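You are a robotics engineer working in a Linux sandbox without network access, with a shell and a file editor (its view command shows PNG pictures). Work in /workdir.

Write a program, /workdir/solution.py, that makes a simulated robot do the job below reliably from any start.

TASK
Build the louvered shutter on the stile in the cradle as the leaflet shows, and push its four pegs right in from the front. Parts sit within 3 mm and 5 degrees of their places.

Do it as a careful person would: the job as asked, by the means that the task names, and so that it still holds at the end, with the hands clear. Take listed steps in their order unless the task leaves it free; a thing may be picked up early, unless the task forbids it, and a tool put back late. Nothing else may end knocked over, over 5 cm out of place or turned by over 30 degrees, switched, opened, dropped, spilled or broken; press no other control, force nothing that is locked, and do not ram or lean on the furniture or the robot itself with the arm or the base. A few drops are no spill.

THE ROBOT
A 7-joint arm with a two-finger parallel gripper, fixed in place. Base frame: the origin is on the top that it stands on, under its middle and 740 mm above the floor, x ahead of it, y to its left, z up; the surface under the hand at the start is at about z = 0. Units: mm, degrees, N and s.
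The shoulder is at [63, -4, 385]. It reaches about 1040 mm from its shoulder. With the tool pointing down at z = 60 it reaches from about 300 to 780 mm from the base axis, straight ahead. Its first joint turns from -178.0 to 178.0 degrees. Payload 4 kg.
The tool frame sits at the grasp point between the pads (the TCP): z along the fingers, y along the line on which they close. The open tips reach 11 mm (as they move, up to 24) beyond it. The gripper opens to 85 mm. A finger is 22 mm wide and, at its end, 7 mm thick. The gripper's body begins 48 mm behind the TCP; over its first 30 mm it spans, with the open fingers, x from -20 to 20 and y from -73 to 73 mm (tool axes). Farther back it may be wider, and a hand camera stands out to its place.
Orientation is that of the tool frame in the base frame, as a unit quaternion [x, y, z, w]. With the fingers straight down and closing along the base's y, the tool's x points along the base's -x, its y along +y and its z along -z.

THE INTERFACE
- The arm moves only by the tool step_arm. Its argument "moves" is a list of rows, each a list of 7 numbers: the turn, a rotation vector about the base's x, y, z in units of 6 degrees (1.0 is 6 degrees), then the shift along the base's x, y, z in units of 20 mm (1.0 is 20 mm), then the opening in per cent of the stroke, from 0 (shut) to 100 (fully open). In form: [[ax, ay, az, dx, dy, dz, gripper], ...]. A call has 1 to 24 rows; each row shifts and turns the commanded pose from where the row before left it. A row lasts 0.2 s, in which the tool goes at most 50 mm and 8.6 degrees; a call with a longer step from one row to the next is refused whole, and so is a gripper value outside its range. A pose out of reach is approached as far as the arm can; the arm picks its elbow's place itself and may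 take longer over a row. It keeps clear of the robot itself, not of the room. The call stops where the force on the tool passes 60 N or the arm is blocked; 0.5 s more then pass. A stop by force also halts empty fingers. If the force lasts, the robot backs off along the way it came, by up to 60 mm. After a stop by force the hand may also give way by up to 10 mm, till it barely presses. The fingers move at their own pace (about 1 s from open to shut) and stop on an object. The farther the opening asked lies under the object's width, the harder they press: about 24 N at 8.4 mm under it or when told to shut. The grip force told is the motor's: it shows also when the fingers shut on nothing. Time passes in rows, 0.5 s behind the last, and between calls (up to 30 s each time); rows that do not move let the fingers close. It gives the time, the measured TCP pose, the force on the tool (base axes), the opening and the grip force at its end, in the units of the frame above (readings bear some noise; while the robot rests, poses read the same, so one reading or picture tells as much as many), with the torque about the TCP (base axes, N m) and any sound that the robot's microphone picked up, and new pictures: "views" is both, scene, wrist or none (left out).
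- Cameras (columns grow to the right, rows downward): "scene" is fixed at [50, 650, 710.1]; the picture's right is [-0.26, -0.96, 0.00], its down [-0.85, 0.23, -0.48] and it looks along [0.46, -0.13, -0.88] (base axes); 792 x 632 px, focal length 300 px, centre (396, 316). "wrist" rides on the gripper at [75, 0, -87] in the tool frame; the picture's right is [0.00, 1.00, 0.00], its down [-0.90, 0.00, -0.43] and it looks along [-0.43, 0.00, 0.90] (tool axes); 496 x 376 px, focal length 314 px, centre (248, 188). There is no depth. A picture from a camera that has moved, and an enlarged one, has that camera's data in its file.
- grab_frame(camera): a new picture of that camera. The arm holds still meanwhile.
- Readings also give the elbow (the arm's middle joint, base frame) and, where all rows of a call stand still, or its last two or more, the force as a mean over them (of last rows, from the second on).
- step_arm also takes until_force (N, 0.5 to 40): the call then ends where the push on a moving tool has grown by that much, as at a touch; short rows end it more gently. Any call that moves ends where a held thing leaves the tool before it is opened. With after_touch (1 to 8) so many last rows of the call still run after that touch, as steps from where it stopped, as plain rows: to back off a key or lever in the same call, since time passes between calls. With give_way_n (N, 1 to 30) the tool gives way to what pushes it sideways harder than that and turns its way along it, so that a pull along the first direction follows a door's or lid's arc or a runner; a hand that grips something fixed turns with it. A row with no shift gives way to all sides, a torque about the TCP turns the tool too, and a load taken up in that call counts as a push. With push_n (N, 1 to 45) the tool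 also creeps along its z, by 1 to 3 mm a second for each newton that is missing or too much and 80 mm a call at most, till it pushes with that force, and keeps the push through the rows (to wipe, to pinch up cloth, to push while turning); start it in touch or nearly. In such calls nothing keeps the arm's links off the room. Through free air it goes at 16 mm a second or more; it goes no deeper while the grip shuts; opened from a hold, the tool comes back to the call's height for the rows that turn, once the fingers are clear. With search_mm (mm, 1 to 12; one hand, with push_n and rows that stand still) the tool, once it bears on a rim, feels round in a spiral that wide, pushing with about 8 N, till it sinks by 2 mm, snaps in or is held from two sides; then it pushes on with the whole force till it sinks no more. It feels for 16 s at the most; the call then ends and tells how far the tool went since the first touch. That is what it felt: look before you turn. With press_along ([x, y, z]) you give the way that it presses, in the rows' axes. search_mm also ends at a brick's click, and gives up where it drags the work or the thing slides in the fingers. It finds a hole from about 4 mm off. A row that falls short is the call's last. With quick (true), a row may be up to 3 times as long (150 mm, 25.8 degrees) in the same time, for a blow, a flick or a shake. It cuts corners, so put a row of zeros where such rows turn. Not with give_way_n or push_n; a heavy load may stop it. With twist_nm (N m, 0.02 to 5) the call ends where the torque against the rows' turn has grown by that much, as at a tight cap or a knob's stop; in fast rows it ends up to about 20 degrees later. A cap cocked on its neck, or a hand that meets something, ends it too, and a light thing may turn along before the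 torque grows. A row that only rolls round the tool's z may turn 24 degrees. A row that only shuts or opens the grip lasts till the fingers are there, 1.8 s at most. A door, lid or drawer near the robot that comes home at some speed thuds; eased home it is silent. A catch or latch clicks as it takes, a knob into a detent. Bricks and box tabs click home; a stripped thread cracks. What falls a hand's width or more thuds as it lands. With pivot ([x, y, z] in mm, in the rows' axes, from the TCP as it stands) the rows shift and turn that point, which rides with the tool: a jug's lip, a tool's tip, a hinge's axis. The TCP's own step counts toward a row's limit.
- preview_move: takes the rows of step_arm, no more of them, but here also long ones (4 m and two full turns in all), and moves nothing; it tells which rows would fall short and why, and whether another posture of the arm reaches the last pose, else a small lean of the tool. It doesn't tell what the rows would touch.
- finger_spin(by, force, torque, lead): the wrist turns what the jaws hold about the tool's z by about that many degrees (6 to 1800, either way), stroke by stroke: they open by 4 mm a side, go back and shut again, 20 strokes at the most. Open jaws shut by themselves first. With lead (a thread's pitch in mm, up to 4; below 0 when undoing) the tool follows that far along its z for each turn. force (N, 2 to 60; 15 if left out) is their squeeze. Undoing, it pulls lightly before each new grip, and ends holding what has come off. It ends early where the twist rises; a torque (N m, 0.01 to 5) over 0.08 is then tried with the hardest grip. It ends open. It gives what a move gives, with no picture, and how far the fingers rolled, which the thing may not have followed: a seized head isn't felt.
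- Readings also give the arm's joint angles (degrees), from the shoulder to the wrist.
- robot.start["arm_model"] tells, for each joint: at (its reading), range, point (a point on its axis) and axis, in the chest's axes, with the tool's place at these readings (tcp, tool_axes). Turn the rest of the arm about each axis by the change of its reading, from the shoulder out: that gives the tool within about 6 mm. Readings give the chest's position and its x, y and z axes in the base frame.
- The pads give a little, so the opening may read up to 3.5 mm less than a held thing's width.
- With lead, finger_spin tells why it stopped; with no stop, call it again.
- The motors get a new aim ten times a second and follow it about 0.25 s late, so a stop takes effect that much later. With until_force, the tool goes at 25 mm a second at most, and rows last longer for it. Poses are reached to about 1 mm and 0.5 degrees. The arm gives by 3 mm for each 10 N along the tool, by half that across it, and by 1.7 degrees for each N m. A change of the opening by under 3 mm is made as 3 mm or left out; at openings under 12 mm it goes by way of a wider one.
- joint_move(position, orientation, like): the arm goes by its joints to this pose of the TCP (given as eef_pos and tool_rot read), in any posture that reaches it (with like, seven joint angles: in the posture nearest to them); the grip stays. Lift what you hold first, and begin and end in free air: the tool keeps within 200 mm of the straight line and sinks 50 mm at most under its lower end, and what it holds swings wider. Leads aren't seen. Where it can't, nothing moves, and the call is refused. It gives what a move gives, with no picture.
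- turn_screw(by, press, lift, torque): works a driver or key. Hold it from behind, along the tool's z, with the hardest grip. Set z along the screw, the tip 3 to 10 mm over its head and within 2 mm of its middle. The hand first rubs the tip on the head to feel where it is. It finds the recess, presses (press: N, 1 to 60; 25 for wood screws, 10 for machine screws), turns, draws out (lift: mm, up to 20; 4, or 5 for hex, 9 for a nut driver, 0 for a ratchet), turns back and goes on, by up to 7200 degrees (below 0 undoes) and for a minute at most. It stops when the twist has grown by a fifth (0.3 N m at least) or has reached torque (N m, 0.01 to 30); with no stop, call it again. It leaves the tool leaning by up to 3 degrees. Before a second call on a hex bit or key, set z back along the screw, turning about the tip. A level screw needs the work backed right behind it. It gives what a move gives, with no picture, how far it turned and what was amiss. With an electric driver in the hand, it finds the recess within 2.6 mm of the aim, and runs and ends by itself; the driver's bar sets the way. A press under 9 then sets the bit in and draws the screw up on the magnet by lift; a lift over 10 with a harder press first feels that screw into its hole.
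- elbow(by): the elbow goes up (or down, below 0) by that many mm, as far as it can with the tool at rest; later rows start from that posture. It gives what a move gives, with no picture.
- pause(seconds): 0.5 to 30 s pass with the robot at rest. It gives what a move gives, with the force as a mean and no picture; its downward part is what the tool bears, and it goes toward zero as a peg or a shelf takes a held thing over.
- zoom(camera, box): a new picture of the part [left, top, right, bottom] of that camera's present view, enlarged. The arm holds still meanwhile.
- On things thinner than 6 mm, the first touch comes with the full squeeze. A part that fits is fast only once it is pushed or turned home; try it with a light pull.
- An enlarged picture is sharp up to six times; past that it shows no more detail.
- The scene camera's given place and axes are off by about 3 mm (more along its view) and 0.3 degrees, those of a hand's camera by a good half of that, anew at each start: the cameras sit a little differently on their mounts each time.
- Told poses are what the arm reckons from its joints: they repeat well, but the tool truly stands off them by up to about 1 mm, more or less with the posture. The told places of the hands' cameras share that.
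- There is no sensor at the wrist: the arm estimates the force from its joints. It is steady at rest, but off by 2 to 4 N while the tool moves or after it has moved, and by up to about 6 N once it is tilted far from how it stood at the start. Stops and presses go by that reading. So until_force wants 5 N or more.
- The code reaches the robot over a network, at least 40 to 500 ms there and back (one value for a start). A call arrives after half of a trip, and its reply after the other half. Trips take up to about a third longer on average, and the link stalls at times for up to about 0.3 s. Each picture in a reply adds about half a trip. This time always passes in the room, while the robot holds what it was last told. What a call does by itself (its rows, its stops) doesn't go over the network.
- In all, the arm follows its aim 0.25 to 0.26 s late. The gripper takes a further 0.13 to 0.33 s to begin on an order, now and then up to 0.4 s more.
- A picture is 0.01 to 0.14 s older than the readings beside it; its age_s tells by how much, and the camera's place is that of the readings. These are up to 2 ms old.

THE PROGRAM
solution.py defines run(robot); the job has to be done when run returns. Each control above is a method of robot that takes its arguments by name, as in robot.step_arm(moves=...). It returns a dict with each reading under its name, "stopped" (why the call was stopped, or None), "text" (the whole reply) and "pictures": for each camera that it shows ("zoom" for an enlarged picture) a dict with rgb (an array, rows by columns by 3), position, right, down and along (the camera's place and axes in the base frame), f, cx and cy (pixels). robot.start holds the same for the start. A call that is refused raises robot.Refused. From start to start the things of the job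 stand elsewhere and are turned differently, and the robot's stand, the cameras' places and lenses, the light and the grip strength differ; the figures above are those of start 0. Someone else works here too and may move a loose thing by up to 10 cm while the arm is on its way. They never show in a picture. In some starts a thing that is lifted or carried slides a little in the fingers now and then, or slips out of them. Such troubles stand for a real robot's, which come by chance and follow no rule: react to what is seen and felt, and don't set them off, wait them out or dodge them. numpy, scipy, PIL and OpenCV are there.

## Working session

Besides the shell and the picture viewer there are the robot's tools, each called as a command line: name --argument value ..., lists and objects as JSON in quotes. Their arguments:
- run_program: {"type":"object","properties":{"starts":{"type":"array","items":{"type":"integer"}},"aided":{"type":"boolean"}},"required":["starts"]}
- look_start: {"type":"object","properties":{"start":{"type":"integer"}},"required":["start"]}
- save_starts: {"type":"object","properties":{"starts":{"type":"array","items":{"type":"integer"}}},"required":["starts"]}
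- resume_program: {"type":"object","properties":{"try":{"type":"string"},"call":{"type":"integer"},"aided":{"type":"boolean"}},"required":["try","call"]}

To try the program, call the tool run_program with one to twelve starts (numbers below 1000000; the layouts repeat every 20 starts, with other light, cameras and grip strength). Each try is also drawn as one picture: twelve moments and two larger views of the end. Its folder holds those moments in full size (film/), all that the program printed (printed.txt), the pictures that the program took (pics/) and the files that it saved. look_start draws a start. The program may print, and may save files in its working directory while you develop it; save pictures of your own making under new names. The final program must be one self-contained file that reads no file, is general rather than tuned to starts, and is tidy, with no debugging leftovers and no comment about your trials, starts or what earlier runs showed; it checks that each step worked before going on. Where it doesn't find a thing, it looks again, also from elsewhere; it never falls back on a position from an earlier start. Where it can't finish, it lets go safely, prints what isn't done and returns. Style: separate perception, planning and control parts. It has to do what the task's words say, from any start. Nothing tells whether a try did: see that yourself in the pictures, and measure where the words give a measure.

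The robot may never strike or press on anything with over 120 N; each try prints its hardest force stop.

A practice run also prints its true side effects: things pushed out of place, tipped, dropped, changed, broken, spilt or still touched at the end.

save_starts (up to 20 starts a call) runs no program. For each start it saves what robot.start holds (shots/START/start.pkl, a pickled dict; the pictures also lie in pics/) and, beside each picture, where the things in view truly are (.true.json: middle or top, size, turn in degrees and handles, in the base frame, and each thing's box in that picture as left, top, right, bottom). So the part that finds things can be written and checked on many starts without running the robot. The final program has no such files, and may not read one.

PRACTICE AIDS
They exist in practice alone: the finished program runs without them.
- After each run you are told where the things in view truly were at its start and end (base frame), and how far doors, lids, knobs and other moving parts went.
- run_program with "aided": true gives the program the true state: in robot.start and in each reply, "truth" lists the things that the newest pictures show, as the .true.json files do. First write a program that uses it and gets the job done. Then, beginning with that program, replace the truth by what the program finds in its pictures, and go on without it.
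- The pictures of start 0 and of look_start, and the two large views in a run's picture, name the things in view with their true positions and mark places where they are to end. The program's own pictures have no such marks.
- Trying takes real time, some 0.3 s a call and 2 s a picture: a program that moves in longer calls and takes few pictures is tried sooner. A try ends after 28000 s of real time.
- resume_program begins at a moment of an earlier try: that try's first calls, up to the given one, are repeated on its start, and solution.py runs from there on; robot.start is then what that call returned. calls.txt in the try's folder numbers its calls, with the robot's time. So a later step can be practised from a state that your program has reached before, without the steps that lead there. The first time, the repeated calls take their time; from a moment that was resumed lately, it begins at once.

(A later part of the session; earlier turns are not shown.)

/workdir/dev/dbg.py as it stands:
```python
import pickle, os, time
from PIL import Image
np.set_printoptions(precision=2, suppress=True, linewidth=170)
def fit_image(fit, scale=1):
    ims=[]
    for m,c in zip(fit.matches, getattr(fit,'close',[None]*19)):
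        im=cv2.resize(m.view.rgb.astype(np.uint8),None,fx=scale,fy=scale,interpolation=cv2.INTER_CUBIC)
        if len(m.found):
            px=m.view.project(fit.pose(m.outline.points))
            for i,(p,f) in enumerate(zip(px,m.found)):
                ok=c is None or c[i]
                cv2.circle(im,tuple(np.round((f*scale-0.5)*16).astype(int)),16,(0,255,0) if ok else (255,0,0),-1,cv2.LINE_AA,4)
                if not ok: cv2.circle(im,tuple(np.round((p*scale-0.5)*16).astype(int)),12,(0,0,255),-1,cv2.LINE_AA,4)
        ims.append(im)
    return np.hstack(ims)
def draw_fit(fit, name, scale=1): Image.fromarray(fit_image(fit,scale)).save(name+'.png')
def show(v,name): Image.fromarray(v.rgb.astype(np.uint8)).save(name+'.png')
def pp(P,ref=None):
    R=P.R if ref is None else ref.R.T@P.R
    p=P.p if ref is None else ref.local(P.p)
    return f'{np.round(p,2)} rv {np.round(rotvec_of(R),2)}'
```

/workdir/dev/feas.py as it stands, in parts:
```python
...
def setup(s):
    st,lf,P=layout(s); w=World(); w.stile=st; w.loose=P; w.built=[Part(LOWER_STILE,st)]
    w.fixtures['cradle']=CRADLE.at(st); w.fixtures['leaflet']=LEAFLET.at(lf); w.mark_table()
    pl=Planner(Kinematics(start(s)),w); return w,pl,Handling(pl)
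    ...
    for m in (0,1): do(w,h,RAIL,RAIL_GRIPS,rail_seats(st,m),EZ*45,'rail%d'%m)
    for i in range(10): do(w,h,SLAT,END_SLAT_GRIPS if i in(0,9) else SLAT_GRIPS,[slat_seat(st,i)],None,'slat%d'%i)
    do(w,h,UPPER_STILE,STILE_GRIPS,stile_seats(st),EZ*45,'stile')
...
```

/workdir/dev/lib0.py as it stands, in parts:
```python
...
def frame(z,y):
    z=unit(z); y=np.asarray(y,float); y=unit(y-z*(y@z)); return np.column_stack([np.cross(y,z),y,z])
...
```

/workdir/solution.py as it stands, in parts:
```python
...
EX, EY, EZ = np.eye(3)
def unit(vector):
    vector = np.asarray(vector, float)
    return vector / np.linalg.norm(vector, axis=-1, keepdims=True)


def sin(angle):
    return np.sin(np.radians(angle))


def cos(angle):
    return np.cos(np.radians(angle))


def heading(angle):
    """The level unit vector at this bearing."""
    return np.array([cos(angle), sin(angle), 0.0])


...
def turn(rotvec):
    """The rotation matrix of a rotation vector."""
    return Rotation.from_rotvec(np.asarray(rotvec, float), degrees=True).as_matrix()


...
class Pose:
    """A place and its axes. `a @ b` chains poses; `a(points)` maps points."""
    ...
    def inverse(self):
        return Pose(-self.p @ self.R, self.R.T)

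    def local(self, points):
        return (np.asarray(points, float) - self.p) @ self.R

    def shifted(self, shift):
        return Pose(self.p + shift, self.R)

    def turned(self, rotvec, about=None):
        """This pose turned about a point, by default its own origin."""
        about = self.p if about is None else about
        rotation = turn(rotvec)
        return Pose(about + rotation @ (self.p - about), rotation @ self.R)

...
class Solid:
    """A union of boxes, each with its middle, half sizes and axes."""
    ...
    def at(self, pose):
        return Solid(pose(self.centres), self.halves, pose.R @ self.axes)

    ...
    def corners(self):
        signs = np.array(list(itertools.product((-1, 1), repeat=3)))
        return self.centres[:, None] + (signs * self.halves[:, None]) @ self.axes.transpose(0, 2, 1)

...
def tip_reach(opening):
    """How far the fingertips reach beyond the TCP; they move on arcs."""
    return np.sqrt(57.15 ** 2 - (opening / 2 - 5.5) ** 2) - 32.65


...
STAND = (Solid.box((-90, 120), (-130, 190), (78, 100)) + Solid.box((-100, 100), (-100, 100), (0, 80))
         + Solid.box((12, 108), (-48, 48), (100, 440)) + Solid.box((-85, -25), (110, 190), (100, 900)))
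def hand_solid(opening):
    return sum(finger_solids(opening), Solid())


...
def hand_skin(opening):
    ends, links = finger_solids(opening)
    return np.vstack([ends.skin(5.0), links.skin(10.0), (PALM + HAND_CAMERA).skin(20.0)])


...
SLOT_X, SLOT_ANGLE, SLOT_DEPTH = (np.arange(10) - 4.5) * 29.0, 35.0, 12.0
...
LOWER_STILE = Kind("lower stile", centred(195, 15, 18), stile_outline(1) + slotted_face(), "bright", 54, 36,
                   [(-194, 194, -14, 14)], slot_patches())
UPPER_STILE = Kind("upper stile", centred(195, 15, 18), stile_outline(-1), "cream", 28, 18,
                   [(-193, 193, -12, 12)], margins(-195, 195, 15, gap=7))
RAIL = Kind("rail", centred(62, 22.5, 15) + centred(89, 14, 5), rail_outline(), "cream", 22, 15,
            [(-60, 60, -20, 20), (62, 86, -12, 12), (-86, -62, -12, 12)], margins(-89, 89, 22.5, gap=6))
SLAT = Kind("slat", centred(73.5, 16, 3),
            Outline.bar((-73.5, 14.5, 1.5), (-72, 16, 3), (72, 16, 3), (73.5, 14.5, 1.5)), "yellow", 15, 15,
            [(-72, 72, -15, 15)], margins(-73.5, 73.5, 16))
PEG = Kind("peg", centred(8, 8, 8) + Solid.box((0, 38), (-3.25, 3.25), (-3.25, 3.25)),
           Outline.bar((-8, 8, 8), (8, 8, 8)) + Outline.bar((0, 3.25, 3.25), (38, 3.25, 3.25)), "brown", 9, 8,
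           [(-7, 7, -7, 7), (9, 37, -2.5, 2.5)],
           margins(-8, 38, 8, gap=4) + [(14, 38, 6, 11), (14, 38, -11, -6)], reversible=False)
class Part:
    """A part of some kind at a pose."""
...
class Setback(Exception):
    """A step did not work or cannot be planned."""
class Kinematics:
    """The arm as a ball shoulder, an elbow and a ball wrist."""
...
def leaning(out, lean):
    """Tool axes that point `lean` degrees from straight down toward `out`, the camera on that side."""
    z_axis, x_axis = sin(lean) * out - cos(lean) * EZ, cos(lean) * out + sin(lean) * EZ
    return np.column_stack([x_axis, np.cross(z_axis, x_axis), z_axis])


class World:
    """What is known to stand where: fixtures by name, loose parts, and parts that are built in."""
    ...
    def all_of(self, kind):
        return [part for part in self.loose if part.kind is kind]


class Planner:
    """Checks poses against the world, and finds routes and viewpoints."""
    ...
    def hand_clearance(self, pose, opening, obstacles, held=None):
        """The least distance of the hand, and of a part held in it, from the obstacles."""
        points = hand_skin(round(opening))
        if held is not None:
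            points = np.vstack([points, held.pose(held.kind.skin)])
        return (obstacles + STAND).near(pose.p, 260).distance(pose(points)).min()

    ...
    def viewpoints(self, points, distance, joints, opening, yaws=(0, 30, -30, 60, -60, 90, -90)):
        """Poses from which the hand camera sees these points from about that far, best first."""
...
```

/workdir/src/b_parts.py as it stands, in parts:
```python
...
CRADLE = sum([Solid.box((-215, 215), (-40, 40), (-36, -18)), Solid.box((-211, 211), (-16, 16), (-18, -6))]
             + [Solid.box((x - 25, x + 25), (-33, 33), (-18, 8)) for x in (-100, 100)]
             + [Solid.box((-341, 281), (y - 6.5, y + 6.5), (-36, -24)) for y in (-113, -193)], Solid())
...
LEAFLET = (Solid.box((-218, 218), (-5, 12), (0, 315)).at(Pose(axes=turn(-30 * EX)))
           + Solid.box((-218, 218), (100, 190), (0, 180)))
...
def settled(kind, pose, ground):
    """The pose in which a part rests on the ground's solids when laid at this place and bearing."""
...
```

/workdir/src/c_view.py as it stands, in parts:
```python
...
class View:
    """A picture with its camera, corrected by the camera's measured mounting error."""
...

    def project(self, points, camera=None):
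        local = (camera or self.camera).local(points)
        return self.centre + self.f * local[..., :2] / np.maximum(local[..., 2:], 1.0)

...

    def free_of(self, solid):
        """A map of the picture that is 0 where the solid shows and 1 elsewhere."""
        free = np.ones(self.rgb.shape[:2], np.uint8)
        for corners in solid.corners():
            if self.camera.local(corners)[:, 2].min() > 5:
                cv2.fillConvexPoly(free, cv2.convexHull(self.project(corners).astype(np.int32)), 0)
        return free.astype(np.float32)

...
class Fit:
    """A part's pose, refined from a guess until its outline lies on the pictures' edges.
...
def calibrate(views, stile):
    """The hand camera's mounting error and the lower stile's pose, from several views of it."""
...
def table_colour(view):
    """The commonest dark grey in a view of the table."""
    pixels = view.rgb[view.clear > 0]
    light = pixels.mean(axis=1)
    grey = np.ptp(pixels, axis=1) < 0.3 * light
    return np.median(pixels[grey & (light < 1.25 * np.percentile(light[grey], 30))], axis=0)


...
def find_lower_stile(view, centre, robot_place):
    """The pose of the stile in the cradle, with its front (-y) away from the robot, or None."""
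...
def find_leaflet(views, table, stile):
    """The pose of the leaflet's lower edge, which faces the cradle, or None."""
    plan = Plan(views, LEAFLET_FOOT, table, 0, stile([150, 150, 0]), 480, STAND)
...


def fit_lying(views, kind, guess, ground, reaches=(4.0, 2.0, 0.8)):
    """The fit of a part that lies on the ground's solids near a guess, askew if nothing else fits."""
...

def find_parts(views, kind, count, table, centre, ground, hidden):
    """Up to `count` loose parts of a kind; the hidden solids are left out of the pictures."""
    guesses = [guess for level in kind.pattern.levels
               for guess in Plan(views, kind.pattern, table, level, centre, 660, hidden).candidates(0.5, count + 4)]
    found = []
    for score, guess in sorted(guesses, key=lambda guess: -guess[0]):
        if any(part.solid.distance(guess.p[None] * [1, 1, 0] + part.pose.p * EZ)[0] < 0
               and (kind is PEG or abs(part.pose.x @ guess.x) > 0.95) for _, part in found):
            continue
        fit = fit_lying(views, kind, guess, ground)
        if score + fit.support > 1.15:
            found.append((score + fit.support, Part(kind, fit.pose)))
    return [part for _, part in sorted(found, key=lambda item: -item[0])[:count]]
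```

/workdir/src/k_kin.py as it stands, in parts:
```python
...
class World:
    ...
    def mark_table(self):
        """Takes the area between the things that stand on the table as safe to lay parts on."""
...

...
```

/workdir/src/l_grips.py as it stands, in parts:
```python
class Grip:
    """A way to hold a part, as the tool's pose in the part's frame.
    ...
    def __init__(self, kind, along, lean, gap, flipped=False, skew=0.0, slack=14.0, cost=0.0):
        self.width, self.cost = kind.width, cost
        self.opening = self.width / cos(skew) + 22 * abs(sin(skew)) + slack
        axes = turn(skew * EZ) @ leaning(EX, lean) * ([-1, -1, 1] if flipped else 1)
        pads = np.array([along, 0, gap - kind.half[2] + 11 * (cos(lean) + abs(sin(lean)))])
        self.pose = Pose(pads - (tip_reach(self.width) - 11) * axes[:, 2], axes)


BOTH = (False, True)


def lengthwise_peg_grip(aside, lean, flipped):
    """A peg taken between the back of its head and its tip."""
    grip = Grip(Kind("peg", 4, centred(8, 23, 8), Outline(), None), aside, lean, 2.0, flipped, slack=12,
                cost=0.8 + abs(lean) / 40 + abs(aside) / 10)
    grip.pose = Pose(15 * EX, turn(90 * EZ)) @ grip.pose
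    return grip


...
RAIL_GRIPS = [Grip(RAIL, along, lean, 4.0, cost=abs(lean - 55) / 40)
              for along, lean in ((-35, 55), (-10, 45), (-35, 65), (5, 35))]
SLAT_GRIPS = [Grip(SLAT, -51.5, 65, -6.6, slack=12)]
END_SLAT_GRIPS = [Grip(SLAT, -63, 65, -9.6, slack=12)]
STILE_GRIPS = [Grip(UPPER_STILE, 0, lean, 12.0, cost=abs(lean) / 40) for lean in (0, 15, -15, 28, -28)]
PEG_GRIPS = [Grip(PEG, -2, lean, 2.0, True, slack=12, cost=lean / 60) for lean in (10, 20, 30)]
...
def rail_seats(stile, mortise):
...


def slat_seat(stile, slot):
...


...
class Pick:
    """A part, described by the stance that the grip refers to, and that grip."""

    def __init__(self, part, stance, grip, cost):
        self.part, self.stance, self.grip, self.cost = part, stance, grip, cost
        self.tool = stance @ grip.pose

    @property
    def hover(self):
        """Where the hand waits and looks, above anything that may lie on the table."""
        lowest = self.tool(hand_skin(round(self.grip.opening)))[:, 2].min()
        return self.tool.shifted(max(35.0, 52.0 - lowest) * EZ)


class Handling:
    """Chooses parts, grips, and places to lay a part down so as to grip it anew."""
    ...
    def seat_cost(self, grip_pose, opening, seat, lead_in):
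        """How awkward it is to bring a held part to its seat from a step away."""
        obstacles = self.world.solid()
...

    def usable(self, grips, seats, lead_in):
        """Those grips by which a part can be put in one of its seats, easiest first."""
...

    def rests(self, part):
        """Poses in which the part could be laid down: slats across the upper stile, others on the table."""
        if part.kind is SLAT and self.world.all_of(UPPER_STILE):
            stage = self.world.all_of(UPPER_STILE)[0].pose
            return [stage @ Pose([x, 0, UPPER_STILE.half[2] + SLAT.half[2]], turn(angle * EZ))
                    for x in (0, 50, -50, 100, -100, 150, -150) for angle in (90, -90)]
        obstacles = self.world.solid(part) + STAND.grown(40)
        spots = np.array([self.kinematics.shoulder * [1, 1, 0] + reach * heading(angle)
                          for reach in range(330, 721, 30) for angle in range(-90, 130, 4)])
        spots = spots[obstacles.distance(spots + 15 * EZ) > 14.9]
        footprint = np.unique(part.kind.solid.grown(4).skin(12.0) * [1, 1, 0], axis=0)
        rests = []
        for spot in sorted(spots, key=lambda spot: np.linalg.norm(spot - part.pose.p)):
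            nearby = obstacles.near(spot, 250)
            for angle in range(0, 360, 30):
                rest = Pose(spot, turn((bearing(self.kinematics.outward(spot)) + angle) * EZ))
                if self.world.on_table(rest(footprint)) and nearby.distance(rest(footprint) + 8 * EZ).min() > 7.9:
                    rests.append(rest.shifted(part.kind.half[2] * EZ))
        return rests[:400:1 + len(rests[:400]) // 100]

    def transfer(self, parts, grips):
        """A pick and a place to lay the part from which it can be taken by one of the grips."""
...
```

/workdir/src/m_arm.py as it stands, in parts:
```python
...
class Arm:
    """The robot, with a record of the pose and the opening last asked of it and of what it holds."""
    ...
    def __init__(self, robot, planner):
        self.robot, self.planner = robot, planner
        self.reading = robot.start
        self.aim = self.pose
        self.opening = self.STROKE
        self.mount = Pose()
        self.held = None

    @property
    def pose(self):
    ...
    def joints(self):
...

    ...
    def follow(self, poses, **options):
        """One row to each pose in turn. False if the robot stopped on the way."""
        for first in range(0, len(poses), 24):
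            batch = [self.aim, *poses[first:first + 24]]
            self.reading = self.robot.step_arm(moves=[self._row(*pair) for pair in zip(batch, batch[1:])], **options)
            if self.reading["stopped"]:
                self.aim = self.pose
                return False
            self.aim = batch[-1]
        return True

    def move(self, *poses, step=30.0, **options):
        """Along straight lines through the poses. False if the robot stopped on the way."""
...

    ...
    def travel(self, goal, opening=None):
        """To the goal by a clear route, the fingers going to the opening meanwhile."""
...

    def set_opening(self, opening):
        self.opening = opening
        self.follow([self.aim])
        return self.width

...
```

```bash
cd /workdir; python3 - <<'E'
s=open('src/l_grips.py').read()
s=s.replace('''        axes = turn(skew * EZ) @ leaning(EX, lean) * ([-1, -1, 1] if flipped else 1)
        pads = np.array([along, 0, gap - kind.half[2] + 11 * (cos(lean) + abs(sin(lean)))])
        self.pose = Pose(pads - (tip_reach(self.width) - 11) * axes[:, 2], axes)
''','''        axes = leaning(EX, lean) * ([-1, -1, 1] if flipped else 1)
        pads = np.array([along, 0, gap - kind.half[2] + 11 * (cos(lean) + abs(sin(lean)))])
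        self.closed = Pose(pads - (tip_reach(self.width) - 11) * axes[:, 2], axes)
        self.pose = self.closed.turned(skew * EZ, pads)
''')
s=s.replace('''    grip.pose = Pose(15 * EX, turn(90 * EZ)) @ grip.pose''','''    grip.pose = grip.closed = Pose(15 * EX, turn(90 * EZ)) @ grip.pose''')
s=s.replace('''SLAT_GRIPS = [Grip(SLAT, -51.5, 65, -6.6, slack=12)]
END_SLAT_GRIPS = [Grip(SLAT, -63, 65, -9.6, slack=12)]
''','''SLAT_GRIPS = [Grip(SLAT, along, 65, gap, slack=12, cost=cost)
              for along, gap, cost in ((-53, -6.6, 0), (-69, -6.6, 1.5), (-69, -9.6, 1.6), (-70, -12.6, 1.7))]
''')
s=s.replace('''    def rests(self, part):''','''    def slat_release(self, stile, slot, grip_pose):
        """Where to let go of a slat, as deep and upright as the rails and its neighbours allow, and the cost."""
        seat = slat_seat(stile, slot)
        firm, yielding = (sum([part.solid for part in self.world.built if (part.kind is SLAT) == soft], Solid())
                          for soft in BOTH)
        choices = []
        for short, tilt in ((0, 0), (3, 0), (3, 1.5), (3, -1.5), (5, 2.5), (5, -2.5)):
            pose = seat.shifted(short * EZ).turned(tilt * seat.z, seat((SLAT.half[0] - 9) * EX))
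            room, give = (self.planner.hand_clearance(pose @ grip_pose, SLAT.width + RELEASE_SLACK, solid)
                          for solid in (firm, yielding))
            choices.append((0.3 * (short + abs(tilt)) + 1.5 * max(0, 3 - room) + 0.5 * max(0, 2 - give), pose))
        return min(choices, key=lambda choice: choice[0])

    def slat_grip(self, slot):
        return min(SLAT_GRIPS, key=lambda grip: grip.cost + self.slat_release(self.world.stile, slot, grip.pose)[0])

    def rests(self, part):''')
s=s.replace('''BOTH = (False, True)
''','''BOTH = (False, True)
RELEASE_SLACK = 5.0
''')
s=s.replace('''    @property
    def hover(self):
        """Where the hand waits and looks, above anything that may lie on the table."""
        lowest = self.tool(hand_skin(round(self.grip.opening)))[:, 2].min()
        return self.tool.shifted(max(35.0, 52.0 - lowest) * EZ)
''','''        lowest = self.tool(hand_skin(round(grip.opening)))[:, 2].min()
        self.hover = self.tool.shifted(max(35.0, 52.0 - lowest) * EZ)
''')
s=s.replace('''    """A part, described by the stance that the grip refers to, and that grip."""''','''    """A part, the stance of it that a grip refers to, and that grip.

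    At `hover` the hand waits and looks, above anything that may lie on the table.
    """''')
s=s.replace("self.tool = stance @ grip.pose\n\n","self.tool = stance @ grip.pose\n")
open('src/l_grips.py','w').write(s)

s=open('src/c_view.py').read()
s=s.replace('''    def project(self, points, camera=None):''','''    def remount(self, mount):
        self.camera = self.told @ mount

    def project(self, points, camera=None):''')
s=s.replace('''def find_parts(''','''def fit_held(views, held, tool, obstacles):
    """The fit of a held part, which can slide and turn only in the plane of the pads."""
    freedom = (3, 0.3, 2, 0.5, 3, 0.4)
    if abs(held.pose.y[1]) < 0.5:
        freedom = (0.3, 3, 2, 5, 1, 1)
    return Fit(views, held.kind, tool @ held.pose, freedom, (4.0, 1.5, 0.7), obstacles)


def fit_built(views, part, obstacles):
    """The fit of a stile that is in its place, which shows the small errors of the hand's pose there."""
    return Fit(views, part.kind, part.pose, (1.5, 1.5, 0.7, 0, 0, 0.1), (2.5, 1.2, 0.6), obstacles)


def find_parts(''')
open('src/c_view.py','w').write(s)

s=open('src/m_arm.py').read()
s=s.replace('''        self.held = None

''','''        self.held, self.held_width = None, 0.0
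        self.first_view = View(robot.start["pictures"]["wrist"])
        self.camera = self.pose.inverse() @ self.first_view.told

''',1)
s=s.replace('''            if self.reading["stopped"]:
                self.aim = self.pose
                return False
            self.aim = batch[-1]
        return True
''','''            self.aim = self.pose if self.reading["stopped"] else batch[-1]
            if self.held is not None and self.width < self.held_width - 6:
                name, self.held = self.held.kind.name, None
                raise Setback(f"the {name} slipped out of the fingers")
            if self.reading["stopped"]:
                return False
        return True
''')
a=s.index('    def set_opening')
s=s[:a]+'''    def feel(self, goal, step=5.0, force=10.0):
        """Slowly in a straight line until something is in the way. True if the goal is reached."""
        for _ in range(3):
            start = self.pose
            if self.move(goal, step=step, until_force=force):
                return np.linalg.norm(self.pose.p - goal.p) < 2.5
            if np.linalg.norm(self.pose.p - start.p) < 3 or self.force @ unit(start.p - goal.p) > force / 2:
                break
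        return False

    def set_opening(self, opening):
        self.opening = opening
        self.follow([self.aim])
        return self.width

    def release(self, slack):
        """Opens the fingers a little, and returns the part that they held, at its present pose."""
        part, self.held = self.carried, None
        self.set_opening(max(self.held_width, part.kind.width) + slack)
        return part

    @property
    def carried(self):
        """The held part in the base frame."""
        return Part(self.held.kind, self.pose @ self.held.pose)

    def holding_at(self, pose):
        """The tool's pose when the held part is at this one."""
        return pose @ self.held.pose.inverse()

    def view(self, points=None):
        """A picture from the hand camera, enlarged round the points if there are any."""
        if points is None:
            picture = self.robot.grab_frame(camera="wrist")["pictures"]["wrist"]
        else:
            box = self.first_view.box_round(points, self.pose @ self.camera @ self.mount)
            picture = self.robot.zoom(camera="wrist", box=box)["pictures"]["zoom"]
        return View(picture, self.mount, hand_solid(self.width).at(self.pose))


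'''
open('src/m_arm.py','w').write(s)
s=open('src/c_view.py').read()
s=s.replace('''    def free_of(self, solid):''','''    def box_round(self, points, camera):
        """The part of the picture, of the same shape, that shows the points to this camera with a margin."""
        pixels = self.project(points, camera)
        size = self.size * np.clip(((np.ptp(pixels, axis=0) + 16) / self.size).max(), 1 / 5, 1)
        corner = np.clip((pixels.min(axis=0) + pixels.max(axis=0) - size) / 2, 0, self.size - size)
        return [int(round(value)) for value in (*corner, *(corner + size))]

    def free_of(self, solid):''')
open('src/c_view.py','w').write(s)
E
cat > src/n_look.py <<'E'
class Lookout:
    """Takes the hand camera about and keeps the world up to date."""

    OVERVIEW = ((-380, -90), (400, -30), (200, 150), (0, -100))
    SECOND_OVERVIEW = ((-200, 120), (-200, -170), (250, -150), (420, 120), (0, 150))
    UNKNOWN = Solid.box((-2000, 2000), (-2000, 2000), (0, 300))

    def __init__(self, arm):
        self.arm, self.planner, self.world = arm, arm.planner, arm.planner.world
        self.table = None

    def look_at(self, points, distance, enlarged=False, **options):
        """A list with a view of the points, or an empty one if the arm can't get to see them."""
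        points = np.atleast_2d(points)
        for pose in self.planner.viewpoints(points, distance, self.arm.joints, self.arm.opening, **options)[:3]:
            try:
                self.arm.travel(pose)
            except Setback:
                continue
            return [self.arm.view(points if enlarged else None)]
        return []

    def overview(self, places):
        """Views from high up of places on the table, given in the lower stile's frame."""
        return [view for x, y in places for view in self.look_at(self.world.stile([x, y, -36]), 560)]

    def find_cradle(self):
        """Looks round until the lower stile is seen, and returns that view."""
        foot = self.planner.kinematics.shoulder * [1, 1, 0]
        for angle in (30, -10, 70, -50, 110):
            centre = foot + 350 * heading(angle)
            for view in self.look_at(centre, 560):
                self.world.stile = find_lower_stile(view, centre, foot)
                if self.world.stile is not None:
                    return view
        raise Setback("the cradle is not to be seen")

    def first_survey(self):
        """Finds the cradle and the leaflet, calibrates the camera on the lower stile, and finds the parts."""
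        arm, world = self.arm, self.world
        world.fixtures["leaflet"] = self.UNKNOWN
        views = [self.find_cradle(), *self.overview(self.OVERVIEW)]
        self.table = np.median([table_colour(view) for view in views], axis=0)
        leaflet = find_leaflet(views, self.table, world.stile)
        if leaflet is None:
            views += self.overview(self.SECOND_OVERVIEW)
            leaflet = find_leaflet(views, self.table, world.stile)
        world.fixtures["leaflet"] = Solid() if leaflet is None else LEAFLET.at(leaflet)
        close = [view for yaw in (0, -80, 80)
                 for view in self.look_at(world.stile(18 * EZ), 300, yaws=(yaw, yaw - 15, yaw + 15))]
        arm.mount, world.stile = calibrate(views + close, world.stile)
        world.fixtures["cradle"] = CRADLE.at(world.stile)
        world.built = [Part(LOWER_STILE, world.stile)]
        for view in views:
            view.remount(arm.mount)
        self.survey(views)
        world.mark_table()

    def survey(self, views=None):
        """Finds all loose parts anew, from further places too if some are missing."""
        world = self.world
        views = views or self.overview(self.OVERVIEW)
        if not self._find_loose(views):
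            self._find_loose(views + self.overview(self.SECOND_OVERVIEW))

    def _find_loose(self, views):
        """True if no part is missing."""
        world = self.world
        hidden = sum([part.solid for part in world.built[1:]], STAND + world.fixtures["leaflet"])
        taken = [part.kind for part in world.built + [self.arm.held] if part is not None]
        wanted = {kind: kind.count - taken.count(kind) for kind in (UPPER_STILE, RAIL, SLAT, PEG)}
        world.loose = []
        for kind, count in wanted.items():
            if count:
                world.loose += find_parts(views, kind, count, self.table, world.stile(-30 * EY), world.solid(), hidden)
        return len(world.loose) == sum(wanted.values())


E
cat > src/p_hand.py <<'E'
class Porter:
    """Picks parts up and lays them down."""

    def __init__(self, arm, handling):
        self.arm, self.handling, self.world = arm, handling, handling.world

    def fetch(self, kind, grips):
        """Gets a part of this kind into one of the grips, by way of a better place if need be."""
        parts = self.world.all_of(kind)
        if not parts:
            raise Setback(f"no {kind.name} is to be seen")
        picks = self.handling.picks([part for part in parts if kind is not SLAT or part.pose.p[2] > 30], grips)
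        if not picks or picks[0].cost > 4:
            pick, rest = self.handling.transfer(parts, grips)
            self.take(pick)
            picks = self.handling.picks([self.lay(rest)], grips)
        if not picks:
            raise Setback(f"the {kind.name} lies badly")
        self.take(picks[0])

    def take(self, pick):
        """Looks at the part from just above, grips it and lifts it."""
        arm, part, grip = self.arm, pick.part, pick.grip
        obstacles = self.world.solid(part)
        arm.travel(pick.hover, grip.opening)
        fit = fit_lying([arm.view()], part.kind, pick.stance, obstacles, (6.0, 3.0, 1.5, 0.7))
        if fit.support < 0.5:
            raise Setback(f"the {part.kind.name} is not where it was")
        part.pose = fit.pose
        pick = self.handling.pick(part, fit.pose, grip, obstacles)
        if not np.isfinite(pick.cost):
            raise Setback(f"the {part.kind.name} can't be gripped as planned")
        if np.linalg.norm(pick.hover.p - arm.aim.p) > 3:
            arm.move(pick.hover)
        if not arm.feel(pick.tool):
            raise Setback(f"something is in the way of the fingers at the {part.kind.name}")
        if not grip.width - 5 < arm.set_opening(0) < grip.opening - 5:
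            arm.set_opening(grip.opening)
            raise Setback(f"the fingers missed the {part.kind.name}")
        self.world.loose.remove(part)
        arm.held = Part(part.kind, grip.closed.inverse().shifted(arm.pose.local(pick.tool.p) * [1, 0, 1]))
        arm.held_width = arm.width
        arm.move(pick.hover.shifted(10 * EZ))

    def check_hold(self, view):
        """Finds how the part sits in the fingers now."""
        arm = self.arm
        fit = fit_held([view], arm.held, arm.pose, self.world.solid())
        if fit.support < 0.35:
            raise Setback(f"the {arm.held.kind.name} has shifted in the fingers")
        arm.held.pose = arm.pose.inverse() @ fit.pose

    def lay(self, rest):
        """Lays the held part down, and returns it as it lies."""
        arm, ground = self.arm, self.world.solid()
        hover = arm.holding_at(rest.shifted(max(35.0, 55.0 - rest.p[2] + arm.held.kind.half[2]) * EZ))
        arm.travel(hover)
        view = arm.view()
        self.check_hold(view)
        if arm.held.kind is SLAT and rest.p[2] > 30:
            stage = self.world.all_of(UPPER_STILE)[0]
            fit = fit_lying([view], UPPER_STILE, stage.pose, self.world.solid(stage) + arm.carried.solid)
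            if fit.support < 0.5:
                raise Setback("the upper stile is not where it was")
        arm.feel(arm.holding_at(rest.shifted(0.3 * EZ)))
        part = arm.release(10)
        part.pose = settled(part.kind, part.pose, ground)
        self.world.loose.append(part)
        arm.move(hover)
        return part


E
cat > src/r_job.py <<'E'
# =============================================================================
# The job
# =============================================================================


class Builder:
    """The steps of the leaflet."""

    def __init__(self, robot):
        self.world = World()
        planner = Planner(Kinematics(robot.start), self.world)
        self.arm, self.handling = Arm(robot, planner), Handling(planner)
        self.lookout, self.porter = Lookout(self.arm), Porter(self.arm, self.handling)

    def sight(self, hole):
        """Sees the held part and the lower stile round a hole in one picture; returns the stile's pose."""
        arm, lower = self.arm, self.world.built[0]
        held = arm.carried
        ends = held.kind.solid.corners().reshape(-1, 3)
        ends[:, 0] = np.maximum(ends[:, 0], -10)
        view = arm.view(np.vstack([held.pose(ends), hole + 30 * np.array([lower.pose.x, -lower.pose.x])]))
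        self.porter.check_hold(view)
        fit = fit_built([view], lower, self.world.solid(lower) + arm.carried.solid)
        return fit.pose if fit.support > 0.4 else lower.pose

    def stand_in_stile(self, aim_for, depth):
        """Brings the held part over its hole from the front and lowers it by the hole's depth.

        `aim_for` gives the part's final pose for a pose of the lower stile.
        """
        arm, stile = self.arm, self.world.stile
        aside = -22 * stile.y
        for attempt in range(3):
            seat = aim_for(self.world.stile)
            standoff = arm.holding_at(seat.shifted((depth + 8) * EZ + aside))
            arm.move(standoff) if attempt else arm.travel(standoff)
            seat = aim_for(self.sight(stile([stile.local(seat.p)[0], 0, 18])))
            arm.move(*(arm.holding_at(seat.shifted((depth + height) * EZ)) for height in (8, 4)), step=12)
            arm.feel(arm.holding_at(seat.shifted(-0.5 * EZ)), step=3)
            if arm.carried.pose.p[2] < seat.p[2] + min(4, depth - 4):
                return
            arm.move(arm.holding_at(seat.shifted((depth + 8) * EZ)))
        raise Setback(f"the {arm.held.kind.name} does not go in")

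    def let_go(self, seat):
        """Leaves the held part in its seat and backs away."""
        arm = self.arm
        self.world.built.append(Part(arm.release(RELEASE_SLACK).kind, seat))
        arm.move(arm.aim.shifted(-12 * arm.aim.z), arm.aim.shifted(-45 * arm.aim.z), step=12)

    def set_rail(self, mortise):
        lead_in = 40 * EZ
        seats = rail_seats(self.world.stile, mortise)
        self.porter.fetch(RAIL, self.handling.usable(RAIL_GRIPS, seats, lead_in))
        grip_pose = self.arm.held.pose.inverse()
        side = np.argmin([self.handling.seat_cost(grip_pose, RAIL.width + 6, seat, lead_in) for seat in seats])
        self.stand_in_stile(lambda stile: rail_seats(stile, mortise)[side], 27)
        self.let_go(seats[side])

    def set_slat(self, slot):
        arm, seat = self.arm, slat_seat(self.world.stile, slot)
        self.porter.fetch(SLAT, [self.handling.slat_grip(slot)])

        def aim_for(stile):
            return self.handling.slat_release(stile, slot, arm.held.pose.inverse())[1]

        self.stand_in_stile(aim_for, SLOT_DEPTH - (aim_for(self.world.stile).p[2] - seat.p[2]))
        self.let_go(seat)

    def steps(self):
        """The job as a list of named steps."""
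        return ([("finding the parts", self.lookout.first_survey)]
                + [(f"rail {i + 1}", functools.partial(self.set_rail, i)) for i in range(2)]
                + [(f"slat {i + 1}", functools.partial(self.set_slat, i)) for i in range(10)])

    def recover(self):
        """Gets the hand clear and empty, and looks at the table anew."""
        arm = self.arm
        arm.aim = arm.pose
        arm.move(arm.aim.shifted(50 * EZ))
        self.lookout.survey()
        if arm.held is not None:
            self.porter.lay(self.handling.rests(arm.carried)[0])

    def attempt(self, name, step):
        for attempt in range(4):
            try:
                if attempt and self.world.built:
                    self.recover()
                step()
                return True
            except Setback as setback:
                print(f"{name}: {setback}")
        return False


def run(robot):
    builder = Builder(robot)
    steps = builder.steps()
    for index, (name, step) in enumerate(steps):
        if not builder.attempt(name, step):
            print("Not done:", ", ".join(name for name, _ in steps[index:]))
            return
E
cat > dev/hook.py <<'E'
# ---- development hooks: logging, checkpoints
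import traceback
KINDS={k.name:k for k in (UPPER_STILE,RAIL,SLAT,PEG,LOWER_STILE)}
class Proxy:
    def __init__(s,r,n=0): s.r=r; s.start=r.start; s.n=n; s.t=r.start['time']; s.last=None
    def __getattr__(s,name):
        f=getattr(s.r,name)
        def g(**k):
            s.n+=1; out=f(**k); s.t=out.get('time',s.t) or s.t; s.last=out
            if name in('grab_frame','zoom'): s.lastpic=s.n
            if out.get('stopped'): log('STOP',out['stopped'][:150],'F',out.get('ft_force'))
            for line in out.get('text','').split('\n'):
                if 'sound' in line.lower() or 'heard' in line.lower(): log('SOUND',line[:200])
            return out
        return g
PX=None; B=None; LOGF=None
def log(*a):
    global LOGF
    if LOGF is None: LOGF=open('log.txt','w')
    print('[%d %.0f]'%(PX.n,PX.t),*a,file=LOGF,flush=True)
def wrap(cls,name,after):
    f=getattr(cls,name) if cls else globals()[name]
    def g(*a,**k):
        r=f(*a,**k); after(r,*a,**k); return r
    setattr(cls,name,g) if cls else globals().__setitem__(name,g)
def logfit(tag):
    def after(fit,views,*a,**k):
        if len(views)!=1 and tag=='lying': return
        guess={'lying':lambda:a[1],'held':lambda:a[1]@a[0].pose,'built':lambda:a[0].pose}[tag]()
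        kind=a[0] if tag=='lying' else a[0].kind
        log('fit',tag,kind.name,pp(fit.pose,guess),'sup %.2f n %d'%(fit.support,fit.count))
        try: Image.fromarray(fit_image(fit)).save('f%03d_%s_%s.jpg'%(PX.n,tag,kind.name.split()[0]),quality=88)
        except Exception as e: log('draw',e)
    return after
if 'NOHOOK' not in globals():
    wrap(None,'fit_lying',logfit('lying')); wrap(None,'fit_held',logfit('held')); wrap(None,'fit_built',logfit('built'))
    wrap(Arm,'feel',lambda r,s,goal,*a,**k: log('feel',r,'err',(s.pose.p-goal.p).round(1),'F',s.force))
    wrap(Arm,'travel',lambda r,s,goal,*a,**k: log('travel',goal.p.round(),'err',(s.pose.p-goal.p).round(1),'q',s.joints.round().astype(int)) if np.linalg.norm(s.pose.p-goal.p)>1.5 or VERB else None)
    wrap(Arm,'set_opening',lambda r,s,o: log('opening',round(o,1),'->',r,'grip',s.reading['grip_force']))
VERB=False
def P2(p): return None if p is None else (p.p,p.R)
def dump(b,name):
    w,a=b.world,b.arm
    parts=lambda L:[(p.kind.name,P2(p.pose)) for p in L]
    d=dict(n=PX.n,fix={k:(v.centres,v.halves,v.axes) for k,v in w.fixtures.items()},loose=parts(w.loose),built=parts(w.built),stile=P2(w.stile),outline=w.table_outline,
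      aim=P2(a.aim),opening=a.opening,mount=P2(a.mount),held=parts([a.held]) if a.held else None,hw=a.held_width,table=b.lookout.table,
      start={k:v for k,v in START.items() if k!='pictures'}|{'pictures':{'wrist':START['pictures']['wrist']}})
    pickle.dump(d,open('ck_%s.pkl'%name.replace(' ',''),'wb'))
def restore(robot,path):
    global START
    d=pickle.load(open(path,'rb')); now=robot.start; START=robot.start=d['start']; robot.n=d['n']
    b=Builder(robot); w,a=b.world,b.arm; parts=lambda L:[Part(KINDS[n],Pose(*p)) for n,p in L]
    w.fixtures={k:Solid(*v) for k,v in d['fix'].items()}; w.loose=parts(d['loose']); w.built=parts(d['built']); w.stile=Pose(*d['stile']); w.table_outline=d['outline']
    a.aim=Pose(*d['aim']); a.opening=d['opening']; a.mount=Pose(*d['mount']); a.held=parts(d['held'])[0] if d['held'] else None; a.held_width=d['hw']; b.lookout.table=d['table']
    a.reading=now if 'eef_pos' in now and 'joint angles' in now else robot.pause(seconds=0.5)
    return b
RESUME=None; UNTIL=None; AFTER=None
_print=print
def print(*a,**k):
    _print(*a,**k)
    if 'file' not in k and PX is not None: log('PRINT',*a)
def run(robot):
    global PX,B,START
    PX=robot=Proxy(robot); START=robot.start
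    B=builder=restore(robot,RESUME[0]) if RESUME else Builder(robot)
    steps=builder.steps(); names=[n for n,_ in steps]
    try:
        for name,step in steps[names.index(RESUME[1]) if RESUME else 0:names.index(UNTIL) if UNTIL else None]:
            log('=====',name)
            if builder.world.stile is not None: dump(builder,name)
            if not builder.attempt(name,step): print('FAILED at',name); break
        else:
            dump(builder,'end')
            if AFTER: AFTER(builder)
    except Exception: print(traceback.format_exc())
    print('calls',PX.n,'time',PX.t)
E
cat > dev/build.sh <<'E'
#!/bin/bash
# usage: build.sh final | build.sh 'python lines'
cd /workdir
if [ "$1" = final ]; then cat src/*.py > solution.py; else (cat src/*.py dev/dbg.py dev/hook.py; echo "$1"; shift; for f in "$@"; do cat $f; done) > solution.py; fi
python3 -c "exec(compile(open('/workdir/solution.py').read(),'solution.py','exec'))"
E
cat > tmp/t.py <<'E'
__name__='x'
exec(open('/workdir/dev/feas.py').read())
w,pl,h=setup(1); st=w.stile
w.built+=[Part(RAIL,rail_seats(st,m)[0]) for m in (0,1)]
for i in range(10):
    g=h.slat_grip(i); c,p=h.slat_release(st,i,g.pose)
    print(i,SLAT_GRIPS.index(g),round(c,1),pp(p,slat_seat(st,i)),pl.hand_clearance(p@g.pose,37,w.built[1].solid+w.built[2].solid))
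    w.built.append(Part(SLAT,slat_seat(st,i)))
E
python3 tmp/t.py; sed -i 's/END_SLAT_GRIPS if i in(0,9) else SLAT_GRIPS/[h.slat_grip(i)]/' dev/feas.py
(python3 dev/feas.py 0 1 2 3 4 5 6 7 8 9 > tmp/f1.txt &  python3 dev/feas.py 10 11 12 13 14 15 16 17 18 19 > tmp/f2.txt; wait); cat tmp/f1.txt tmp/f2.txt | grep -E "^[0-9]|FAIL|NO|rail.*via|c[3-9]\." | cut -c1-190
```

```text
0 1 2.2 [-4.93  3.03 -0.  ] rv [-0.   0.  -2.5] 4.391331748203974
1 0 0.0 [0. 0. 0.] rv [0. 0. 0.] 19.439597338472684
2 0 0.0 [0. 0. 0.] rv [0. 0. 0.] 48.4395972877348
3 0 0.0 [0. 0. 0.] rv [0. 0. 0.] 74.68658683800574
4 0 0.0 [0. 0. 0.] rv [0. 0. 0.] 94.06407797907819
5 0 0.0 [0. 0. 0.] rv [0. 0. 0.] 68.44160004035042
6 0 0.0 [0. 0. 0.] rv [0. 0. 0.] 42.758568985300904
7 0 0.0 [0. 0. 0.] rv [0. 0. 0.] 17.21463845666965
8 1 0.9 [-3. -0. -0.] rv [0. 0. 0.] 4.248712057978096
9 3 8.9 [-4.93 -3.03 -0.  ] rv [ 0.  -0.   2.5] -0.1955765091650381
0 [263.38 210.03  35.98] rv [ 0.   -0.   90.05]
   rail1 p[-18   0  12] z[ 0.7  0.  -0.7] c1.1 seat [0.3 0.5] via p[ 4  1 14] z[-0.4 -0.1 -0.9] c2.6 rest [346.04 -92.82 -20.99] rv [  -0.      0.   -118.05] t1.2
1 [334.51  32.06  36.1 ] rv [-0.    0.01 45.06]
2 [315.18 259.86  35.87] rv [-0.    0.   90.03]
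3 [442.47  -4.34  36.27] rv [-0.    0.   44.97]
   rail1 p[-44   0  11] z[ 0.8  0.  -0.6] c1.1 seat [0.3 0.5] via p[-27  -2  12] z[ 0.7  0.2 -0.7] c3.7 rest [349.83 -97.13 -21.27] rv [  0.     0.   -90.97] t1.2
4 [314.57 260.28  35.91] rv [ 0.   -0.   90.04]
   rail1 p[-44   0  11] z[ 0.8  0.  -0.6] c1.1 seat [0.3 0.5] via p[-4 -1 14] z[ 0.4  0.1 -0.9] c3.3 rest [ 350.33 -127.22  -20.94] rv [ -0.     0.   -92.04] t1.8
5 [335.08  30.83  35.89] rv [ 0.   -0.01 45.04]
   rail1 p[-44   0  11] z[ 0.8  0.  -0.6] c1.0 seat [0.3 0.5] via p[ 0  0 11] z[ 0.  0. -1.] c1.1 rest [322.7  -12.86 -20.93] rv [ 0.01  0.01 70.96] t1.9
6 [406.94 -39.47  35.88] rv [-0.    0.   45.02]
   slat9 p[-81   0   4] z[ 0.9  0.  -0.4] c3.0 seat [inf] via p[-33   0  22] z[ 0.  0. -1.] c2.0 rest [-447.58   19.3     3.1 ] rv [ 0.   -0.    0.98] t0.6
7 [164.43 209.76  36.01] rv [-0.    0.   90.03]
8 [405.05 -38.31  35.81] rv [ 0.   -0.   45.05]
9 [313.83 259.61  35.81] rv [ 0.01 -0.01 89.9 ]
10 [264.93 260.96  35.97] rv [-0.   -0.   90.01]
   rail1 p[-44   0  11] z[ 0.8  0.  -0.6] c1.1 seat [0.3 0.5] via p[-4 -1 14] z[ 0.4  0.1 -0.9] c2.8 rest [ 374.75 -133.03  -20.97] rv [  0.     0.   -88.01] t1.8
11 [315.32 259.02  35.78] rv [-0.    0.   90.03]
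12 [314.9  361.48  35.88] rv [ 0.  -0.  90.1]
   rail0 p[-44   0  11] z[ 0.8  0.  -0.6] c1.5 seat [0.1 inf] via p[-27  -2  12] z[ 0.7  0.2 -0.7] c3.4 rest [ -5.03  96.18 -20.88] rv [  -0.     0.  -174.1] t1.6
   rail1 FAIL no way to take a rail
   peg11 FAIL no way to take a peg
13 [315.   260.17  36.01] rv [ 0.   -0.   90.12]
14 [405.77  31.53  36.01] rv [-0.    0.   44.96]
   rail1 p[-44   0  11] z[ 0.8  0.  -0.6] c1.1 seat [0.3 0.5] via p[-4 -1 14] z[ 0.4  0.1 -0.9] c3.2 rest [ 374.81 -104.27  -21.  ] rv [  0.    -0.   -86.96] t1.4
15 [215.63 261.13  36.04] rv [ 0.   -0.   90.08]
16 [313.98 258.79  35.88] rv [-0.   -0.   90.02]
   rail1 FAIL no way to take a rail
   peg11 FAIL no way to take a peg
17 [335.62 -39.33  36.11] rv [-0.    0.   44.92]
18 [405.93 -37.96  35.96] rv [ 0.   -0.   44.98]
19 [371.8   -3.15  36.01] rv [-0.    0.   45.01]
```

```bash
cd /workdir; dev/build.sh 'VERB=True'
```

```text
(no output)
```

run_program --starts '[0,1]'

```text
start 0: the program ran to its end; ended at 1163 s after 480 calls; force stops 0; side effects: none; picture: runs/016_start0/film.png
truly, at the start (base frame, mm): upper shutter stile middle [213.0, -181.0, 18.0], turned -170.0 degrees; tenoned shutter rail middle [408.0, 538.0, 15.0], turned 112.0 degrees; tenoned shutter rail middle [399.0, 676.0, 15.0], turned 77.0 degrees; louver slat middle [396.0, -91.0, 15.0], turned 93.0 degrees; louver slat middle [429.0, -23.0, 15.0], turned 88.0 degrees; louver slat middle [418.0, 30.0, 15.0], turned 90.0 degrees; louver slat middle [420.0, 95.0, 15.0], turned 90.0 degrees; louver slat middle [396.0, 146.0, 15.0], turned 90.0 degrees; louver slat middle [399.0, 209.0, 15.0], turned 86.0 degrees; louver slat middle [410.0, 265.0, 15.0], turned 88.0 degrees;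 louver slat middle [405.0, 337.0, 15.0], turned 93.0 degrees; louver slat middle [418.0, 390.0, 15.0], turned 92.0 degrees; louver slat middle [418.0, 450.0, 15.0], turned 89.0 degrees; square walnut peg middle [277.0, 477.0, 8.0], turned -82.0 degrees; square walnut peg middle [253.0, 550.0, 8.0], turned 103.0 degrees; square walnut peg middle [236.0, 638.0, 8.0], turned 85.0 degrees
truly, at the end (base frame, mm): upper shutter stile middle [213.0, -181.0, 18.0], turned -170.0 degrees; tenoned shutter rail middle [265.0, 38.0, 116.0], turned 90.0 degrees; tenoned shutter rail middle [264.0, 383.0, 116.0], turned 90.0 degrees; louver slat middle [265.0, 313.0, 116.0], turned -55.0 degrees; louver slat middle [263.0, 223.0, 116.0], turned -55.0 degrees; louver slat middle [262.0, 251.0, 116.0], turned -55.0 degrees; louver slat middle [263.0, 195.0, 116.0], turned -55.0 degrees; louver slat middle [263.0, 281.0, 116.0], turned -55.0 degrees; louver slat middle [262.0, 165.0, 116.0], turned -55.0 degrees; louver slat middle [410.0, 265.0, 15.0], turned 88.0 degrees; louver slat middle [262.0, 136.0, 116.0], turned 125.0 degrees; louver slat middle [265.0, 109.0, 116.0], turned 125.0 degrees; louver slat middle [264.0, 79.0, 116.0], turned -55.0 degrees; square walnut peg middle [277.0, 477.0, 8.0], turned -82.0 degrees; square walnut peg middle [253.0, 550.0, 8.0], turned 103.0 degrees; square walnut peg middle [236.0, 638.0, 8.0], turned 85.0 degrees
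rail 2: no clear route
slat 3: something is in the way of the fingers at the slat
slat 6: the upper stile is not where it was
slat 6: something is in the way of the fingers at the slat
slat 7: the upper stile is not where it was
slat 7: the upper stile is not where it was
slat 7: the upper stile is not where it was
slat 9: the upper stile is not where it was
slat 10: no clear route
slat 10: no clear route
slat 10: no clear route
slat 10: no clear route
FAILED at slat 10
calls 480 time 1162.0

start 1: the program ran to its end; ended at 353 s after 143 calls; force stops 0; side effects: shutter slat7 is still touched; picture: runs/016_start1/film.png
truly, at the start (base frame, mm): upper shutter stile middle [10.0, -273.0, 18.0], turned 128.0 degrees; tenoned shutter rail middle [694.0, 165.0, 15.0], turned 40.0 degrees; tenoned shutter rail middle [751.0, 241.0, 15.0], turned 53.0 degrees; louver slat middle [227.0, -310.0, 15.0], turned 45.0 degrees; louver slat middle [269.0, -239.0, 15.0], turned 46.0 degrees; louver slat middle [317.0, -204.0, 15.0], turned 45.0 degrees; louver slat middle [340.0, -150.0, 15.0], turned 45.0 degrees; louver slat middle [411.0, -132.0, 15.0], turned 43.0 degrees; louver slat middle [448.0, -83.0, 15.0], turned 45.0 degrees; louver slat middle [479.0, -32.0, 15.0], turned 46.0 degrees; louver slat middle [540.0, -2.0, 15.0], turned 42.0 degrees; louver slat middle [572.0, 47.0, 15.0], turned 42.0 degrees; louver slat middle [641.0, 107.0, 15.0], turned 51.0 degrees; square walnut peg middle [548.0, 203.0, 8.0], turned -145.0 degrees; square walnut peg middle [547.0, 300.0, 8.0], turned 25.0 degrees; square walnut peg middle [605.0, 267.0, 8.0], turned 39.0 degrees
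truly, at the end (base frame, mm): 
rail 1: something is in the way of the fingers at the rail
rail 1: no rail is to be seen
rail 1: the rail slipped out of the fingers
slat 1: the upper stile is not where it was
slat 1: a pose is out of reach
slat 1: a pose is out of reach
slat 1: a pose is out of reach
FAILED at slat 1
calls 143 time 352.2
```

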